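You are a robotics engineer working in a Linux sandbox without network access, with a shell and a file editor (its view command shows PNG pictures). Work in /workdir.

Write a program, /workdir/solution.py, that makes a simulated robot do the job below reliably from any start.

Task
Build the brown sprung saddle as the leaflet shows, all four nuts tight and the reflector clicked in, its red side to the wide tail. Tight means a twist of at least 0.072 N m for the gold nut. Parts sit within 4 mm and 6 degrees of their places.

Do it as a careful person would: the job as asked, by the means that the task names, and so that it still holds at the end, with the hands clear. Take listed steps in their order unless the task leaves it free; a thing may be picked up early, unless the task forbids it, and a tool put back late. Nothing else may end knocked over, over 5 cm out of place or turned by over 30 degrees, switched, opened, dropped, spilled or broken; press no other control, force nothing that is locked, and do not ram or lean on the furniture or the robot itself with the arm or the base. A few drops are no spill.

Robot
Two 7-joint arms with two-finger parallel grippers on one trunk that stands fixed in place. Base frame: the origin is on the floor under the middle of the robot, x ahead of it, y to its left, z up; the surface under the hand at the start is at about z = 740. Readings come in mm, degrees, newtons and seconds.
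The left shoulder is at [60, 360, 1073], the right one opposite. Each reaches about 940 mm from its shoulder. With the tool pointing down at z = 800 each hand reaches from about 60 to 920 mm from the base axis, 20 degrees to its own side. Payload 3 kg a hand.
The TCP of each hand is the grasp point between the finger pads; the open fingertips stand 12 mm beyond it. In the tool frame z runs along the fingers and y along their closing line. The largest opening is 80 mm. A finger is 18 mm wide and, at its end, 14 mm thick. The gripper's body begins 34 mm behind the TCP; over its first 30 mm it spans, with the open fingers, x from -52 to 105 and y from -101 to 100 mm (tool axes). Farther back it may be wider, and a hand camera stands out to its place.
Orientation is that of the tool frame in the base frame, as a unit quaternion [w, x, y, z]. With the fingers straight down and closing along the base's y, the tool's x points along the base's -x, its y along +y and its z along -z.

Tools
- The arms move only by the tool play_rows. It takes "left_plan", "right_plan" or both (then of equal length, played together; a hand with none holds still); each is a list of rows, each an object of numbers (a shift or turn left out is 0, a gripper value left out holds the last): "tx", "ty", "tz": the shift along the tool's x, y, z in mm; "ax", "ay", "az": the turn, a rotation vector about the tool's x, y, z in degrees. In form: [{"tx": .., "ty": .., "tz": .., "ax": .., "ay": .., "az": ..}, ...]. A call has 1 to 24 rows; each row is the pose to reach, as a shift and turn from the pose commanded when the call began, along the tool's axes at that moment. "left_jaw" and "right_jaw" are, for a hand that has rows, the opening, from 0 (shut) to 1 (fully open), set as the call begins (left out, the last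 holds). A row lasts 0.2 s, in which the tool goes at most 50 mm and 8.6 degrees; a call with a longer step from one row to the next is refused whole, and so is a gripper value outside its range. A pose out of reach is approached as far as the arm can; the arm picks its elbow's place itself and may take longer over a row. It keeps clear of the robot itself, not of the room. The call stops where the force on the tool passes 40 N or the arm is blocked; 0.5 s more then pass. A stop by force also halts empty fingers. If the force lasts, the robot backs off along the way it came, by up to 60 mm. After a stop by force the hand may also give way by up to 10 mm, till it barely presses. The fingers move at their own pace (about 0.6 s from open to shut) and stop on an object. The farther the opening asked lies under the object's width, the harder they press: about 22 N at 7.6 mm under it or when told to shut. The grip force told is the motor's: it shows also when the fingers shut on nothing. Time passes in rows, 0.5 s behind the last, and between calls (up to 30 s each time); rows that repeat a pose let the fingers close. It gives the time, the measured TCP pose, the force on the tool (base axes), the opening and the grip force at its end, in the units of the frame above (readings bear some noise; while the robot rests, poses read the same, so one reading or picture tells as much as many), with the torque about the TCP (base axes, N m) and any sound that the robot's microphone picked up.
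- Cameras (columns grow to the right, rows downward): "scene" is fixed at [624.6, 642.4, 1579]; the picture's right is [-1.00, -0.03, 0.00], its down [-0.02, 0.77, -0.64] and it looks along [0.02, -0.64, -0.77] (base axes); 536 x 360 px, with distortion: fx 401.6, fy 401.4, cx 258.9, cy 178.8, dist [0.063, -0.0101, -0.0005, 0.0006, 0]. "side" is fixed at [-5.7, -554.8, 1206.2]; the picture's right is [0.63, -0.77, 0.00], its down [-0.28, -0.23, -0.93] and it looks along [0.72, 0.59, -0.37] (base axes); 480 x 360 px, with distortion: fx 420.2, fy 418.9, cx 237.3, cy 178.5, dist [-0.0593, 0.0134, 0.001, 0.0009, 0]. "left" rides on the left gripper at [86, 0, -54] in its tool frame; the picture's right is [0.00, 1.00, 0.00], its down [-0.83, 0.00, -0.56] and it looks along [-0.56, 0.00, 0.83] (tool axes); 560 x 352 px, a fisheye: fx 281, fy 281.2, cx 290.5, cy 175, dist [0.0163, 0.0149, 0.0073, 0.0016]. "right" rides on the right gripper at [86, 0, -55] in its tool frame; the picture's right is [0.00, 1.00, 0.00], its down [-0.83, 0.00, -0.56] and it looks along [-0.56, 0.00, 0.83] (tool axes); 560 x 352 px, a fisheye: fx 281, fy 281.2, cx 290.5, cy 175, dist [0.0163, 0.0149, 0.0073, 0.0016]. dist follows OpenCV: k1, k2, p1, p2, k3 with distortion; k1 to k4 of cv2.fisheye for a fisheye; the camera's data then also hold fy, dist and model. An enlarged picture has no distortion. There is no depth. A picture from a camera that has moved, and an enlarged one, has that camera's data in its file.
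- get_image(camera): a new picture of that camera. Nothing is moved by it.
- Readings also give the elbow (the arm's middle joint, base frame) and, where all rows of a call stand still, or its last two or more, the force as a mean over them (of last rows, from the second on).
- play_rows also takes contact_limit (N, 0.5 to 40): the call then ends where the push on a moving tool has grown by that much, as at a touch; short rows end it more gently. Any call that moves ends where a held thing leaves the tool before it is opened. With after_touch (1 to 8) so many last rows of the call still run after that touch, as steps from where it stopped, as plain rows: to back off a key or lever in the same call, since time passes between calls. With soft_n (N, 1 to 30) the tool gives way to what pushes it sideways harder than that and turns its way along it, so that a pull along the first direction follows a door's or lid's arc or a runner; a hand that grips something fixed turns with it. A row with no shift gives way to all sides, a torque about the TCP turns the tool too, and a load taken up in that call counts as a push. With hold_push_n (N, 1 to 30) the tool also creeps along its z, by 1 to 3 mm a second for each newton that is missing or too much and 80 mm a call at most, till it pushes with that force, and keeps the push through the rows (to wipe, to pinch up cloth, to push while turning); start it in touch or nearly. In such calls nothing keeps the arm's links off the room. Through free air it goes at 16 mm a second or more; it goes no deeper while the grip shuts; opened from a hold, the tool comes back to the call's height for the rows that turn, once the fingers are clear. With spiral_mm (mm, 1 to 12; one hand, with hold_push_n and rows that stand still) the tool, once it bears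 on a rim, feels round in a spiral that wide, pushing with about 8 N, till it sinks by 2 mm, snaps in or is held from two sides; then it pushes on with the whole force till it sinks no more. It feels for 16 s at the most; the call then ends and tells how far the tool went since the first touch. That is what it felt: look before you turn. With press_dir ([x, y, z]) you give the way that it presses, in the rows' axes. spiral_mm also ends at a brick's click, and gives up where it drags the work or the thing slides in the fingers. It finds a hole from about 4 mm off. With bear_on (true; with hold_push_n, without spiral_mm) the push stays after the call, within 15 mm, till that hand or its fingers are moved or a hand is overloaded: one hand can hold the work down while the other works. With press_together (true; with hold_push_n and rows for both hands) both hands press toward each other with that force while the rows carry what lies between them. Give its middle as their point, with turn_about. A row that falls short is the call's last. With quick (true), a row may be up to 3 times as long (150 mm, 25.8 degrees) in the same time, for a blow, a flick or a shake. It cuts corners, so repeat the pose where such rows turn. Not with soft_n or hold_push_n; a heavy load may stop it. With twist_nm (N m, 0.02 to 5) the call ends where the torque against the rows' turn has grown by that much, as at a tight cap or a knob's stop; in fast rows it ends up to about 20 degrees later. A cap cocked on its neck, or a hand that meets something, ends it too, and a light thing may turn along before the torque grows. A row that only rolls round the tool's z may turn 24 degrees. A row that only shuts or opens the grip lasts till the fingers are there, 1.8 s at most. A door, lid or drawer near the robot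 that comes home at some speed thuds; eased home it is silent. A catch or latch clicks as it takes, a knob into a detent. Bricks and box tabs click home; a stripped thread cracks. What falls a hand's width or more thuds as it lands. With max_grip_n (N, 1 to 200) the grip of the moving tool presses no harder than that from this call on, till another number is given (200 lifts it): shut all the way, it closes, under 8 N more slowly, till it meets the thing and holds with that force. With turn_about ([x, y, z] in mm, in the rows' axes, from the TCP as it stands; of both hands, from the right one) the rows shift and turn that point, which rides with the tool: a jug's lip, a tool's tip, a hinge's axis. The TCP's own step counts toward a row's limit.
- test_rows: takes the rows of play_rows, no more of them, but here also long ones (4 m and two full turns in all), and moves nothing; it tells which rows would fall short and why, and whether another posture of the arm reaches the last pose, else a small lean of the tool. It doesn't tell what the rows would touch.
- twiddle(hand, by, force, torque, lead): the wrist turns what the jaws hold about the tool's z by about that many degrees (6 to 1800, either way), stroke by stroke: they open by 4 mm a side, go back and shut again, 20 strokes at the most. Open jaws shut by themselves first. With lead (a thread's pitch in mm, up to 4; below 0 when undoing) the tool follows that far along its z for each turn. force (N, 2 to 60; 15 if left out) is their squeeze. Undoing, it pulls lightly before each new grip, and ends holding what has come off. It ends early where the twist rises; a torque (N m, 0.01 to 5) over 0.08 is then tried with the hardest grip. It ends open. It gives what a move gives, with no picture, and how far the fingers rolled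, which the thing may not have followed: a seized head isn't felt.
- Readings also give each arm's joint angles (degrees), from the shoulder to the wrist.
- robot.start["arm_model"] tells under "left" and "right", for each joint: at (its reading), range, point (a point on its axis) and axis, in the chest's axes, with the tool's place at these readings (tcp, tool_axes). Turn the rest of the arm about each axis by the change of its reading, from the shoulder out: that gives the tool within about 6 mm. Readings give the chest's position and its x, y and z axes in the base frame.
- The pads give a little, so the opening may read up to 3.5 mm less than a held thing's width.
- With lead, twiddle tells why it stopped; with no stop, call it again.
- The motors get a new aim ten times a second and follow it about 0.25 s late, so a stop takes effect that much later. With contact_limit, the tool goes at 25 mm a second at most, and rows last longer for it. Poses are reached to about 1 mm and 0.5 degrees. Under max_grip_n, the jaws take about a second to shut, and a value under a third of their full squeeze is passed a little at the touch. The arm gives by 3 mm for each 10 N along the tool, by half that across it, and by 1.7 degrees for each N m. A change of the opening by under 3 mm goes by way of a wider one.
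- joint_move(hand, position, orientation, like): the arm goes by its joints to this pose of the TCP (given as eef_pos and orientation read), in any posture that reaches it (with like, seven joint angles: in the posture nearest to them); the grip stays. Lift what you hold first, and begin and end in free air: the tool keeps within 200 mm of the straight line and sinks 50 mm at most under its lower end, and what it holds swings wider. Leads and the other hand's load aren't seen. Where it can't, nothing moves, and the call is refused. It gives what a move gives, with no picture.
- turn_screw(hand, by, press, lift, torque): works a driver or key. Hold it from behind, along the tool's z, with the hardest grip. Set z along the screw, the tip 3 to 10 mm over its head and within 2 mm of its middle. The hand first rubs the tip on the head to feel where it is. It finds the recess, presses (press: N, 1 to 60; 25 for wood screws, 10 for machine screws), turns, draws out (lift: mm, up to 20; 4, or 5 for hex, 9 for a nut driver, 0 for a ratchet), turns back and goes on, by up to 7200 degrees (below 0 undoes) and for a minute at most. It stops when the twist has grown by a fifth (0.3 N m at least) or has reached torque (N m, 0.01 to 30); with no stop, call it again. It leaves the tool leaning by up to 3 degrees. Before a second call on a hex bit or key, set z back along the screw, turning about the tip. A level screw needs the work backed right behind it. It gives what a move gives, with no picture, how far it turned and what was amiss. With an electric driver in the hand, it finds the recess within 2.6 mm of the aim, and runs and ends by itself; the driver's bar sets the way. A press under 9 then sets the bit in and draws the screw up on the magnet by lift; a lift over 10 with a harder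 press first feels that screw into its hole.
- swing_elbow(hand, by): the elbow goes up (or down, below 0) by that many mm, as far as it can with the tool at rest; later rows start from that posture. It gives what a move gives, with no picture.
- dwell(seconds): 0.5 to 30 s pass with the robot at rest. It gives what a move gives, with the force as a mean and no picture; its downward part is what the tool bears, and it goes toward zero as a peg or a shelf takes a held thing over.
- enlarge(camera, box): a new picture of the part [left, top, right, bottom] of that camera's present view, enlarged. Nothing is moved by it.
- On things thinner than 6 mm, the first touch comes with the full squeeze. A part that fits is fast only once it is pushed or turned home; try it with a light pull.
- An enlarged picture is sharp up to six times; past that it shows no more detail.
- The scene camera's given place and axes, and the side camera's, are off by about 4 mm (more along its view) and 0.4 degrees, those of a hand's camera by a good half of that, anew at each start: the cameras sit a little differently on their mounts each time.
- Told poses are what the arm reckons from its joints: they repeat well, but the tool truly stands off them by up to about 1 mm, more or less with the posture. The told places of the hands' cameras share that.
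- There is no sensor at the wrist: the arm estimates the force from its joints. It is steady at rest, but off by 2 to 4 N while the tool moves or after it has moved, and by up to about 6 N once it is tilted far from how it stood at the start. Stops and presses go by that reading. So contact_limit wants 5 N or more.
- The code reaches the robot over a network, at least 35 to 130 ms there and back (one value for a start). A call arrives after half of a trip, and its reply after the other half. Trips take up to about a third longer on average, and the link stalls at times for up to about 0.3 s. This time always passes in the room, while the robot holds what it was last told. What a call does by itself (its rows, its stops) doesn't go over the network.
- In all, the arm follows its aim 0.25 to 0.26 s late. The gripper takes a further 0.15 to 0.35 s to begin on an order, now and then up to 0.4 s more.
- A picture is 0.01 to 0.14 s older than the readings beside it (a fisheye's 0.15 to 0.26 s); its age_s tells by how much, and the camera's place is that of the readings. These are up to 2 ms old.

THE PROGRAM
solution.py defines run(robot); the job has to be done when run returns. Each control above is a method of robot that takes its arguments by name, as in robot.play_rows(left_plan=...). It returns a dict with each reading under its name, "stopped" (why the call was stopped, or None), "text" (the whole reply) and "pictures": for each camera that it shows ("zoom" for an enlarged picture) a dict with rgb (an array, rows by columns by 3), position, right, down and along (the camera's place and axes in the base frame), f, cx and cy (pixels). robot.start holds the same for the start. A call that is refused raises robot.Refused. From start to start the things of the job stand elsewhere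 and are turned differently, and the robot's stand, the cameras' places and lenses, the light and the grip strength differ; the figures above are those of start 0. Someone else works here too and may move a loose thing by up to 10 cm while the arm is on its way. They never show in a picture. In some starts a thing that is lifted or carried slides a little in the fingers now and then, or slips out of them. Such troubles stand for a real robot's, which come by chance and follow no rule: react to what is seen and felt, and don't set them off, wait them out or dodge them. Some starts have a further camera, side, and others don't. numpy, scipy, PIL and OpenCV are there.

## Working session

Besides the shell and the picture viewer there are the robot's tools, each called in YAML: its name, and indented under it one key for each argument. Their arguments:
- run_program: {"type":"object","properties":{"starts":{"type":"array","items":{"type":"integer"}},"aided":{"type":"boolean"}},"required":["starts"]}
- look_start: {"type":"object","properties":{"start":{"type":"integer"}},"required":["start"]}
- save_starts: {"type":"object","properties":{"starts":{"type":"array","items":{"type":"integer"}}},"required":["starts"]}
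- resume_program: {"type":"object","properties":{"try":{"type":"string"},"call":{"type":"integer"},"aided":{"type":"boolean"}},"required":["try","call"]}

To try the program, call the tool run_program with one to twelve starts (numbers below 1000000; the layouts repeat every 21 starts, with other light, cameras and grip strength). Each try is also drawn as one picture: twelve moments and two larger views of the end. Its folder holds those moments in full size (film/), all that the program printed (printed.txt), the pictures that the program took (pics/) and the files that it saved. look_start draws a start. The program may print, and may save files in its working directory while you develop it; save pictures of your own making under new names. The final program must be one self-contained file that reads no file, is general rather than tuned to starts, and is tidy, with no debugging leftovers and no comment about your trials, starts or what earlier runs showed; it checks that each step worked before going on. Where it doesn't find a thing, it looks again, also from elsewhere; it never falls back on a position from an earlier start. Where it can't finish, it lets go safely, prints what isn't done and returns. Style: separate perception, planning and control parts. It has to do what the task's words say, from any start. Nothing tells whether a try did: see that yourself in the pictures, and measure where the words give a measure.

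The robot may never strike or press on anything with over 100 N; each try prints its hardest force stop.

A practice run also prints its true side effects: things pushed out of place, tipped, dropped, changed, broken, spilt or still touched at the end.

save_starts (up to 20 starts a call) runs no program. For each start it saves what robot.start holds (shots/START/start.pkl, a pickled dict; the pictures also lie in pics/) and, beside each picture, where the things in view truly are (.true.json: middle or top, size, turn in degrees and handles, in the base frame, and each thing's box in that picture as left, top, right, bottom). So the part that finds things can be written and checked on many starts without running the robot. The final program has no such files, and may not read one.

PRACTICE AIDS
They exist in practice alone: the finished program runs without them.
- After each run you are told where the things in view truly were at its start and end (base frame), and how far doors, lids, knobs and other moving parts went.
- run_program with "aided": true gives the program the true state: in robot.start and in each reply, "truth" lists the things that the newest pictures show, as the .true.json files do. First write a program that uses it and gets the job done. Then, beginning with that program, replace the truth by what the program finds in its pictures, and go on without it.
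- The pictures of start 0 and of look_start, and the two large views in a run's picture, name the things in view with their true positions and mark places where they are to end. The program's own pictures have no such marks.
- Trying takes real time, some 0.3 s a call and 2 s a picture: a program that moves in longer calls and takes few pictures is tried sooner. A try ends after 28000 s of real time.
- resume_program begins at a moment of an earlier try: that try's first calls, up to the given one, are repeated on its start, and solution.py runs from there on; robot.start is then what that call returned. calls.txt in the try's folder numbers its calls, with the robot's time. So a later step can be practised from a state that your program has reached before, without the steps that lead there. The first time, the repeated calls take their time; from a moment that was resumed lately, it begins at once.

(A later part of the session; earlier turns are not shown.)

```bash
cd /workdir; cat src/40_arm.py src/42_crew.py; cat dev/build.py; cat dev/post.py
```

```text
# ======================================================================================================================
# Control
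# ======================================================================================================================

class Trouble(Exception):
    """A step has not gone as planned."""


def told(picture):
    """The camera's pose as the picture's data give it."""
    return pose(picture["position"], rotvec(np.c_[picture["right"], picture["down"], picture["along"]]))


def rows_for(start, poses):
    """The poses as rows of shifts and turns from the start."""
    rows, last = [], np.zeros(3)
    for step in inverse(start) @ np.array(poses):
        turn = rotvec(step)
        last = turn - 360 * unit(turn) if turn @ last < -90 ** 2 else turn
        rows.append(dict(zip(("tx", "ty", "tz", "ax", "ay", "az"), np.round(np.r_[step[:3, 3], last], 3).tolist())))
    return rows


class Arm:
    """One arm with its gripper and its camera. Its aim is the pose that it was last sent to; at is where it reads to be."""

    def __init__(self, robot, name):
        self.robot, self.name = robot, name
        self.reach = Reach(np.add(robot.start["chest position"], robot.start["arm_model"][name]["point"][0]))
        self.camera = robot.start["pictures"][name]
        self.mount, self.parked = MOUNT, False
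        self.held, self.span = None, 0.0  # the part in the fingers, in the tool's frame, and its width there
        self.aim = told(self.camera) @ inverse(MOUNT)
        self._bias = robot.start[f"{name}_eef_pos"] - self.aim[:3, 3]
        self._read(robot.start)
        self.posture, self.trail = self.joints, [self.aim]

    def _read(self, reply):
        turn = Rotation.from_quat(np.roll(reply[f"{self.name}_orientation"], -1)).as_matrix()
        self.at = pose(reply[f"{self.name}_eef_pos"] - self._bias, turn)
        self.joints = np.array(reply[f"{self.name}_joint angles"])
        self.width, self.heard = reply[f"{self.name}_gripper_width"], reply["text"].partition("heard:")[2].split("\n")[0]

    def play(self, poses, opening=None, **limits):
        """Takes the tool through the poses, a row each; tells whether it came to the last one."""
        jaw = {} if opening is None else {f"{self.name}_jaw": float(min(opening / WIDEST, 1))}
        for first in range(0, len(poses), 24):
            some = poses[first:first + 24]
            reply = self.robot.play_rows(**{f"{self.name}_plan": rows_for(self.aim, some)}, **jaw, **limits)
            self._read(reply)
            came = not reply["stopped"] and distance(self.at, some[-1]) < 12 and twist_between(self.at, some[-1]) < 4
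            self.aim = some[-1] if came else self.at
            self.trail = (self.trail + some[:1 + np.argmin([distance(self.at, T) for T in some])])[-5:]
            if self.held and self.width < self.span - 5.5:
                raise Slip(self)
            if not came:
                return False
        return True

    def follow(self, corners, opening=None, rest=0):
        """Goes briskly from corner to corner, and stays at the last for some rows."""
        poses = []
        for start, goal in zip([self.aim] + corners, corners):
            poses += self.reach.path(start, goal, 45) + [goal]
        return self.play(poses + corners[-1:] * rest, opening)

    def is_wound_up(self):
        """Whether the joints that roll have drifted far from the first posture."""
        return np.abs(self.joints - self.posture)[[0, 2, 4]].max() > 100

    def unwind(self):
        """Rises, and goes by its joints to its parking place in the first posture."""
        goal = self.reach.parking
        self.follow([self.reach.pulled_in(raised(self.aim, max(0.0, goal[2, 3] - self.aim[2, 3])))])
        self._read(self.robot.joint_move(hand=self.name, position=(goal[:3, 3] + self._bias).tolist(), like=self.posture.tolist(),
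                                         orientation=np.roll(Rotation.from_matrix(goal[:3, :3]).as_quat(), 1).tolist()))
        self.aim = self.at

    def ease(self, goal, force=12):
        """Goes slowly to the goal, unless it touches something."""
        return self.play(self.reach.path(self.aim, goal, 5), contact_limit=force)

    def set_jaws(self, opening):
        self.play([self.aim], opening)

    def screw(self, axis, by, step, lead=0.0, opening=None, **limits):
        """Turns the tool clockwise about the z of the axis frame, sinking by the lead for each turn; tells how far it got."""
        start, angles = self.aim, np.linspace(0, by, int(np.ceil(abs(by) / step)) + 1)[opening is None:]
        poses = [axis @ pose((0, 0, -lead * a / 360), (0, 0, -a)) @ inverse(axis) @ start for a in angles]
        if self.play(poses, opening, **limits):
            return by
        return by / 2 + wrapped(-rotvec(self.at @ inverse(start)) @ axis[:3, 2] - by / 2)

    def look(self, points=None, box=None):
        """An enlarged view of some points, or of a box in the camera's picture."""
        size = np.array(self.camera["rgb"].shape[1::-1])
        if box is None:
            pixels = Lens(self.aim @ self.mount, self.camera).pixels(points)
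            box = [pixels.min(0), pixels.max(0)]
        low, high = np.reshape(box, (2, 2))
        box = np.r_[np.clip(low, 0, size - 40), np.clip(np.maximum(high, low + 40), 40, size)]
        reply = self.robot.enlarge(camera=self.name, box=np.rint(box).astype(int).tolist())
        picture = reply["pictures"]["zoom"]
        tool = told(picture) @ inverse(MOUNT)
        off = tool @ inverse(self.aim)
        share = 0.6 if distance(tool, self.aim) < 1.2 else 1.0
        self.aim = nudged(self.aim, share * np.r_[(tool - self.aim)[:3, 3], rotvec(off)])
        return View(tool @ self.mount, picture, self.screens(tool))

    def screens(self, tool):
        """What the hand and its load hide from its camera when it stands at a pose."""
        return [(hand_shape(round(self.width)), tool)] + ([(self.held.kind.bulk, tool @ self.held.at)] if self.held else [])

    def own(self, view):
        """One of this arm's views, told in the tool's frame."""
        return View(self.mount, view.picture, [(view.screens[0][0], pose())])

    def calibrate(self):
        """Finds how the camera sits on the hand; tells whether the open fingers showed clearly."""
        fit = find_mount([View(MOUNT, self.look(box=FINGERS_BOX).picture)])
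        if fit.support > 0.7:
            self.mount = fit.at
        return fit.support > 0.7


class Slip(Trouble):
    """A part has left the fingers; that is felt a few rows late."""

    def __init__(self, arm):
        super().__init__("it has slipped out of the fingers")
        self.part, arm.held = Part(arm.held.kind, arm.trail[0] @ arm.held.at, 0.0), None


class Crew:
    """Gets the two arms about, one at a time, and keeps the scene up to date with what they see."""

    def __init__(self, robot):
        self.robot = robot
        self.arms = [Arm(robot, "left"), Arm(robot, "right")]
        self.scene = None
        self.shunned = []  # tool poses that have come to nothing
        self.surveys = 0

    def _go(self, arm, goal, opening=None, rest=0):
        for attempt in range(3):
            if arm.is_wound_up() and (attempt or not arm.held):
                arm.unwind()
            corners = plan_route(arm, goal, self.scene.relief()) if self.scene else [goal]
            if arm.follow(corners, opening, rest):
                return
        self.shunned.append(goal)
        raise Trouble(f"the {arm.name} arm could not get to its place")

    def travel(self, arm, goal, opening=None, rest=0):
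        for other in self.arms:
            if other is not arm:
                self.park(other)
        arm.parked = False
        self._go(arm, goal, opening, rest)

    def park(self, arm):
        if not arm.parked:
            self._go(arm, arm.reach.parking, None if arm.held else WIDEST)
            arm.parked = True

    def withdraw(self, arm):
        """Lifts the hand clear of everything, gently at first."""
        rise = lacking(arm, arm.aim, self.scene.relief())[0]
        if rise > 0:
            top = arm.reach.pulled_in(raised(arm.aim, rise + 1))
            arm.play([raised(arm.aim, min(rise, step)) for step in (2, 6, 12, 20, 32)] + arm.reach.path(
                raised(arm.aim, min(rise, 32)), top, 25))

    def views_of(self, target, radius, preferred=None):
        """Two close views of a place."""
        relief = self.scene.relief()
        plans = {arm: plan_vantage(arm, target, radius, relief, self.shunned) for arm in self.arms}
        arm = min(plans, key=lambda arm: plans[arm][1] + arm.parked + 4 * (arm is not preferred))
        if plans[arm][1] >= NEVER:
            raise Trouble("no hand can look there")
        views = []
        for tool in plans[arm][0]:
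            self.travel(arm, tool, WIDEST, rest=2)
            views.append(arm.look(around(target, radius)))
        return views

    def views_over(self, arm, tool, rise, targets):
        """Two views of some places and of what the fingers hold, from over a tool pose."""
        points, views = np.vstack([around(target, 21) for target in targets]), []
        for side in plan_sighting(arm, self.scene, tool, rise, targets):
            self.travel(arm, side, None if arm.held else WIDEST, rest=2)
            held = carry(arm.aim @ arm.held.at, arm.held.kind.bulk.corners()) if arm.held else points
            views.append(arm.look(np.vstack([points, held + 6, held - 6])))
        return views

    def find_work(self):
        """Finds the saddle and the leaflet, and learns how the hands' cameras sit."""
        views = [View(told(picture), picture) for picture in self.robot.start["pictures"].values()]
        fixed = [name for name in self.robot.start["pictures"] if name not in ("left", "right")]
        for arm in self.arms:
            self.park(arm)
        pictures = [self.robot.get_image(camera=name)["pictures"][name] for name in fixed]
        room = [View(told(picture), picture) for picture in pictures]
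        saddle = find_saddle(views + room, TABLE_TOP)
        for arm, place in itertools.product(self.arms, ((400, 200, 1200), (550, 100, 1200))):
            if saddle is None:
                self.travel(arm, pose(np.multiply(place, (1, arm.reach.side, 1))) @ DOWN, rest=2)
                views.append(arm.look(box=SURVEY_BOX))
                saddle = find_saddle(views[-2:], TABLE_TOP)
        if saddle is None:
            raise Trouble("the saddle is not to be seen")
        self.scene = Scene(saddle, find_leaflet(room, saddle))
        views = self._sweep()
        for least in (0.42, 0.36, 0.3):
            close = self.views_of(saddle[:3, 3] + (-20, 0, 35), 105)
            fit = max((fit_saddle(self.scene, close, play) for play in (5, 10)), key=lambda fit: fit.support)
            if fit.support > least:
                self.scene = Scene(fit.at, self.scene.leaflet if self.scene.leaflet is not None else find_leaflet(views, fit.at))
                return self._chart(views)
            self.shunned += [arm.aim for arm in self.arms]
        raise Trouble("the saddle's studs are not to be seen")

    def _sweep(self):
        views = []
        for arm in sorted(self.arms, key=lambda arm: arm.parked):
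            for tool in survey_poses(arm.reach, self.scene.board, self.surveys):
                self.travel(arm, aloft(arm, tool, self.scene.relief()), WIDEST, rest=2)
                if arm.mount is MOUNT:
                    arm.calibrate()
                views.append(arm.look(box=SURVEY_BOX))
        self.surveys += 1
        return views

    def _chart(self, views):
        scene = self.scene
        scene.take_in(spot_parts(scene, views, scene.board[:3, 3] + (20, 0, 0), (280, 470), decoys=scene.decoys))

    def survey(self):
        """Looks over the whole work place for loose parts."""
        self._chart(self._sweep())

    def inspect(self, part, arm):
        """Looks closely at where a part is thought to be; returns the parts that lie there now."""
        scene, place = self.scene, part.at[:3, 3]
        radius = part.kind.radius + (35 if part.support else 90)
        views = self.views_of(place, radius, arm)
        scene.loose.remove(part)
        found = spot_parts(scene, views, place, (radius + 30, radius + 30), [refit(part, views, scene.screens())])
        near = [other for other in found if distance(other.at, part.at) < radius - other.kind.radius]
        close = [polished(other, views, scene.screens(*scene.at_place_of(other))) for other in near]
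        for other in close:
            other.close = True
        scene.take_in([other for other in found if other not in near] + close)
        if part.support and not part.close and not scene.at_place_of(part):
            scene.decoys.append(part)
        return [other for other in close if other in scene.loose]
"""build.py [dev] [stop=N] [resume=RUNDIR:CALL] [extra=FILE]"""
import sys,glob,pickle,base64,zlib
opt=dict((a.split('=')+[''])[:2] for a in sys.argv[1:])
s=''.join(open(f).read() for f in sorted(glob.glob('/workdir/src/*.py')))
if opt:
    s+='\n\n'+open('/workdir/dev/frozen.py').read()+open('/workdir/dev/post.py').read()
    if 'stop' in opt: s+=f"STOP_AT={opt['stop']}\n"
    if 'max' in opt: s+=f"MAXTROUBLE={opt['max']}\n"
    if 'resume' in opt:
        d,c=opt['resume'].split(':'); S=pickle.load(open(d+'/log.pkl','rb'))['checks'][int(c)]
        s+=f"RESUME={base64.b64encode(zlib.compress(pickle.dumps(S)))!r}\nRESUME_CALL={c}\n"
    if 'extra' in opt: s+=open(opt['extra']).read()
compile(s,'solution.py','exec')
open('/workdir/solution.py','w').write(s); print(len(s.split('\n')),'lines')
import pickle,time,sys,traceback,base64,zlib
np.set_printoptions(precision=1,suppress=True,linewidth=200)
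DEV=dict(calls=0,t=0.,truth=[],log=[],moves=[],text=[],depth=0,checks={})
NAMES={'wide coil spring':WIDE_SPRING,'slim coil spring':SLIM_SPRING,'large spring cap':LARGE_CAP,'small spring cap':SMALL_CAP,'rail frame':RAIL,'gold nut':NUT,'tail reflector':REFLECTOR}
def note(*a): DEV['text'].append(f"[{DEV['calls']} {DEV['t']:.0f}s] "+' '.join(map(str,a)))
_print=print
def print(*a):
    note('PRINT',*a); _print(f"[{DEV['calls']}]",*a); DEV['troubles']=DEV.get('troubles',0)+1
    if DEV['troubles']>MAXTROUBLE and sys._getframe(1).f_code.co_name=='install': raise RuntimeError('too many troubles')
MAXTROUBLE=5
_hs=hand_shape
def hand_shape(o):
    s=_hs(o); _HANDS[id(s)]=o; return s
class Spy:
    def __init__(s,r): s._r=r; s.start=r.start; s.Refused=r.Refused
    def __getattr__(s,name):
        def call(**kw):
            r=getattr(s._r,name)(**kw)
            if DEV['calls']>1500: raise RuntimeError('too many calls')
            DEV['calls']+=1; DEV['t']=r.get('time',DEV['t'])
            if r.get('truth') and name in('enlarge','get_image'): DEV['truth']=r['truth']
            extra=[l for l in r['text'].split('\n') if not l.startswith(('stops so far','left_','right_','chest','time')) and 'joints allow a turn' not in l] if name=='play_rows' else []
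            if r.get('stopped') or extra: note('    reply',[e[:150] for e in extra],r.get('stopped') if r.get('stopped') not in extra else '',{k:v for k,v in kw.items() if 'plan' not in k})
            DEV['moves'].append((DEV['calls'],name,{k:(v[-1],len(v)) if 'plan' in k else v for k,v in kw.items()},{k:v for k,v in r.items() if k not in('pictures','text','truth')}))
            return r
        return call
def vs_truth(kind,at):
    T=[t for t in DEV['truth'] if NAMES.get(t['name']) is kind]
    if not T: return ''
    c=at[:3,3]+(at[:3,:3]@[-2.5,0,6] if kind is RAIL else 0); t=min(T,key=lambda t:np.linalg.norm(c-t['centre']))
    y=f" dyaw {wrapped(heading(at[:3,0])-t['yaw']-90,60 if kind is NUT else 360):.0f}" if kind in(RAIL,NUT,REFLECTOR) else ''
    return f" err {c-t['centre']} truetilt {t['tilt']}{y}"
def show(p,T=np.eye(4)): return f"{p.kind.name} {(T@p.at)[:3,3]} tilt {angle((T@p.at)[:3,2],UP):.0f} sup {p.support:.2f}{vs_truth(p.kind,T@p.at)}"
def tool_text(arm,T): return f"{arm.name} lean {angle(T[:3,2],-UP):.0f} turn {sum(arm.reach.turn(T)):.0f} str {arm.reach.stretch(T):.0f}"
def spy(name,say):
    f=globals()[name]
    def g(*a,**k):
        if DEV['depth']: return f(*a,**k)
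        args=freeze(a); DEV['depth']+=1; t0=time.process_time()
        try: r=f(*a,**k)
        finally: DEV['depth']-=1
        DEV['log'].append(dict(f=name,by=sys._getframe(1).f_code.co_name,call=DEV['calls'],args=args,out=freeze(r),truth=DEV['truth']))
        note(f"#{len(DEV['log'])-1} {name}/{DEV['log'][-1]['by']} {time.process_time()-t0:.0f}s",say(r,*a)); return r
    globals()[name]=g
def saddle_text(r,sc,*a):
    t=[t for t in DEV['truth'] if t['name']=='brown saddle']
    return f"moved {(r.at-sc.saddle)[:3,3]} {rotvec(r.at@inverse(sc.saddle))[2]:.1f} sup {r.support:.2f} n {len(r.weights)}"+(f" err {r.at[:3,3]-t[0]['centre']-[0,0,5]} yaw {rotvec(r.at)[2]:.1f}/{t[0]['yaw']+90}" if t else '')
spy('find_saddle',lambda r,*a:None if r is None else f"{r[:3,3]} {rotvec(r)}")
spy('find_leaflet',lambda r,*a:None if r is None else f"{r[:3,3]} {rotvec(r)}")
spy('find_mount',lambda r,*a:f"{(r.at-MOUNT)[:3,3]} sup {r.support:.2f}")
spy('spot_parts',lambda r,*a:''.join('\n        '+show(p) for p in r))
spy('polished',lambda r,p,*a:show(r)+f" moved {(r.at-p.at)[:3,3]}")
spy('fit_part',lambda r,k,g,*a:show(r)+f" moved {(r.at-g)[:3,3]}")
spy("fit_placed",lambda r,k,g,*a:show(r)+f" moved {(r.at-g)[:3,3]}")
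spy('fit_saddle',saddle_text)
spy('fit_held',lambda r,h,*a:f"moved {(r.at-h.at)[:3,3]} axis {rotvec(swing(h.at[:3,2],r.at[:3,2]))} "+show(r,DEV['arm'].at))
spy('plan_pick',lambda r,arms,sc,p,*a:f"{p.at[:3,3]} "+('NONE' if r is None else f"cost {r.cost:.1f} {tool_text(r.arm,r.tool)} griplean {angle(r.grip[:3,2],-UP):.0f} skew {twist_between(r.tool,r.at@r.grip):.0f} spare {r.spare is not None}"))
spy('plan_strokes',lambda r,arms,sc,n,*a:f"nut z {n.at[2,3]:.2f} "+('NONE' if r is None else f"sweep {r.sweep} cost {r.cost:.1f} {tool_text(r.arm,sc.saddle@n.at@r.grip)}"))
if 'plan_drag' in globals(): spy('plan_drag',lambda r,*a:'NONE' if r is None else f"{tool_text(r.arm,r.tool)} open {r.opening} hooked {r.hooked} slopes {np.degrees(np.arcsin(r.tool[2,:2]))} by {r.shift} cost {r.cost:.1f}")
def after(cls,name,say):
    f=getattr(cls,name)
    def g(self,*a,**k):
        r=f(self,*a,**k); s=say(r,self,*a)
        if s: note('  ',s)
        return r
    setattr(cls,name,g)
_look=Arm.look
def look(self,*a,**k):
    DEV['arm']=self; aim=self.aim; v=_look(self,*a,**k); tool=v.frame@inverse(self.mount)
    DEV['moves'].append((DEV['calls'],'look',self.name,dict(aim=aim,tool=tool,at=self.at))); return v
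Arm.look=look
def last(arm,key): return [m for m in DEV['moves'] if m[1]=='play_rows'][-1][3][arm.name+'_'+key]
after(Arm,'ease',lambda r,s,goal,*a:f"ease {r} short {(s.at-goal)[:3,3]} F {last(s,'contact_force')} w {s.width}")
after(Arm,'set_jaws',lambda r,s,o:f"jaws {s.width} grip {last(s,'grip_force')} F {last(s,'contact_force')} off {(s.at-s.aim)[:3,3]}" if o==0 else '')
after(Arm,'screw',lambda r,s,ax,by,step,*a:f"screw {by} step {step} got {r:.0f} T {last(s,'torque')[2]} F {last(s,'contact_force')} w {s.width} off {(s.at-s.aim)[:3,3]}" if by>0 or r!=by else '')
after(Arm,'unwind',lambda r,s:f'UNWOUND {s.joints} off {(s.at-s.reach.parking)[:3,3]}')
_install=Builder.install
def install(self,kind,seat):
    DEV['checks'][DEV['calls']]=freeze(dict(scene=self.scene,arms=self.arms,shunned=self.shunned,surveys=self.surveys))
    note('=========',kind.name,seat[:3,3])
    if STOP_AT is not None and KINDS.index(kind)>=STOP_AT: return False
    return _install(self,kind,seat)
Builder.install=install
STOP_AT=None; RESUME=None; EXTRA=None
_find=Builder.find_work
def find_work(self):
    if RESUME is None: return _find(self)
    S=thaw(pickle.loads(zlib.decompress(base64.b64decode(RESUME))))
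    for arm,old in zip(self.arms,S.pop('arms')): vars(arm).update(vars(old))
    vars(self).update(S)
    if EXTRA: EXTRA(self)
Builder.find_work=find_work
_run=run
def run(robot):
    if RESUME is not None:
        DEV['calls']=RESUME_CALL
        pics={n:robot.get_image(camera=n)['pictures'][n] for n in('left','right')}; DEV['calls']+=2
        robot.start['pictures']=pics; robot.start['arm_model']={n:{'point':[[60,y,0]]} for n,y in(('left',360),('right',-360))}
        robot.start.setdefault('chest position',[0,0,1073.])
    try: _run(Spy(robot))
    except Exception: note(traceback.format_exc()); _print(traceback.format_exc()[-700:])
    finally:
        open('dev.txt','w').write('\n'.join(DEV['text'])+'\n')
        pickle.dump(dict(log=DEV['log'],moves=DEV['moves'],pics=PICS,checks=DEV['checks']),open('log.pkl','wb'))
        _print('calls',DEV['calls'],'time',DEV['t'])
```

```bash
cd /workdir; python3 dev/build.py dev max=4
```

```text
2185 lines
```

run_program:
  starts: [1,11]
  aided: true

```text
start 1: the program ran to its end; ended at 1553 s after 827 calls; force stops 0; side effects: none; picture: runs/022_start1/film.png
truly, at the start (base frame, mm): wide coil spring middle [501.0, 110.0, 775.0], turned -124.0 degrees; large spring cap middle [600.0, 85.0, 764.0], turned -90.0 degrees; wide coil spring middle [528.0, 240.0, 775.0], turned -173.0 degrees; large spring cap middle [586.0, 246.0, 758.0], turned -178.0 degrees; slim coil spring middle [577.0, -413.0, 775.0], turned 37.0 degrees; small spring cap middle [473.0, -392.0, 753.0], turned 57.0 degrees; slim coil spring middle [652.0, -445.0, 775.0], turned -134.0 degrees; small spring cap middle [717.0, -437.0, 758.0], turned 111.0 degrees; rail frame middle [715.0, 145.0, 770.0],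 turned -90.0 degrees; gold nut middle [650.0, -290.0, 768.0], turned -90.0 degrees; gold nut middle [650.0, -345.0, 768.0], turned -73.0 degrees; gold nut middle [702.0, -290.0, 768.0], turned -56.0 degrees; gold nut middle [702.0, -345.0, 768.0], turned -39.0 degrees; tail reflector middle [843.0, -394.0, 745.0], turned -103.0 degrees; brown saddle middle [640.0, -100.0, 825.0], turned -90.0 degrees
truly, at the end (base frame, mm): wide coil spring middle [582.0, -45.0, 853.0], turned -125.0 degrees; large spring cap middle [583.0, -44.0, 877.0], turned -90.0 degrees; wide coil spring middle [578.0, -153.0, 853.0], turned -178.0 degrees; large spring cap middle [578.0, -153.0, 877.0], turned -178.0 degrees; slim coil spring middle [699.0, -72.0, 853.0], turned 38.0 degrees; small spring cap middle [697.0, -137.0, 877.0], turned 38.0 degrees; slim coil spring middle [696.0, -137.0, 853.0], turned -110.0 degrees; small spring cap middle [699.0, -71.0, 877.0], turned 109.0 degrees; rail frame middle [638.0, -101.0, 892.0], turned -92.0 degrees; gold nut middle [697.0, -137.0, 893.0], turned -172.0 degrees; gold nut middle [583.0, -44.0, 893.0], turned -31.0 degrees; gold nut middle [578.0, -154.0, 893.0], turned -94.0 degrees; gold nut middle [700.0, -72.0, 893.0], turned 7.0 degrees; tail reflector middle [533.0, -97.0, 850.0], turned -93.0 degrees
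[115] large cap: it has slipped out of the fingers
[186] small cap: the fingers met something on their way down
[827] The saddle is built.
calls 827 time 1553.0

start 11: the program ran to its end; ended at 1691 s after 881 calls; force stops 0; side effects: none; picture: runs/022_start11/film.png
truly, at the start (base frame, mm): wide coil spring middle [642.0, 351.0, 775.0], turned 83.0 degrees; large spring cap middle [675.0, 220.0, 758.0], turned 175.0 degrees; wide coil spring middle [608.0, 280.0, 775.0], turned -144.0 degrees; large spring cap middle [557.0, 163.0, 746.0], turned -137.0 degrees; slim coil spring middle [559.0, -34.0, 763.0], turned 14.0 degrees; small spring cap middle [568.0, 87.0, 749.0], turned 90.0 degrees; slim coil spring middle [765.0, -298.0, 775.0], turned -8.0 degrees; small spring cap middle [658.0, -321.0, 758.0], turned 88.0 degrees; rail frame middle [815.0, 245.0, 770.0], turned -90.0 degrees; gold nut middle [750.0, -190.0, 768.0], turned -90.0 degrees; gold nut middle [750.0, -245.0, 768.0], turned -73.0 degrees; gold nut middle [802.0, -190.0, 768.0], turned -56.0 degrees; gold nut middle [802.0, -245.0, 768.0], turned -39.0 degrees; tail reflector middle [872.0, -170.0, 772.0], turned 83.0 degrees; brown saddle middle [740.0, 0.0, 825.0], turned -90.0 degrees
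truly, at the end (base frame, mm): wide coil spring middle [690.0, 60.0, 853.0], turned 74.0 degrees; large spring cap middle [683.0, -49.0, 877.0], turned 171.0 degrees; wide coil spring middle [683.0, -48.0, 853.0], turned -152.0 degrees; large spring cap middle [690.0, 60.0, 877.0], turned -142.0 degrees; slim coil spring middle [802.0, -36.0, 853.0], turned 34.0 degrees; small spring cap middle [806.0, 30.0, 877.0], turned 74.0 degrees; slim coil spring middle [806.0, 30.0, 853.0], turned 40.0 degrees; small spring cap middle [802.0, -36.0, 877.0], turned 94.0 degrees; rail frame middle [744.0, 1.0, 892.0], turned -94.0 degrees; gold nut middle [807.0, 29.0, 893.0], turned -148.0 degrees; gold nut middle [691.0, 61.0, 893.0], turned -36.0 degrees; gold nut middle [683.0, -49.0, 893.0], turned -86.0 degrees; gold nut middle [802.0, -36.0, 893.0], turned -115.0 degrees; tail reflector middle [639.0, 9.0, 850.0], turned -94.0 degrees
[116] large cap: it is not to be seen where it was
[881] The saddle is built.
calls 881 time 1690.6
```

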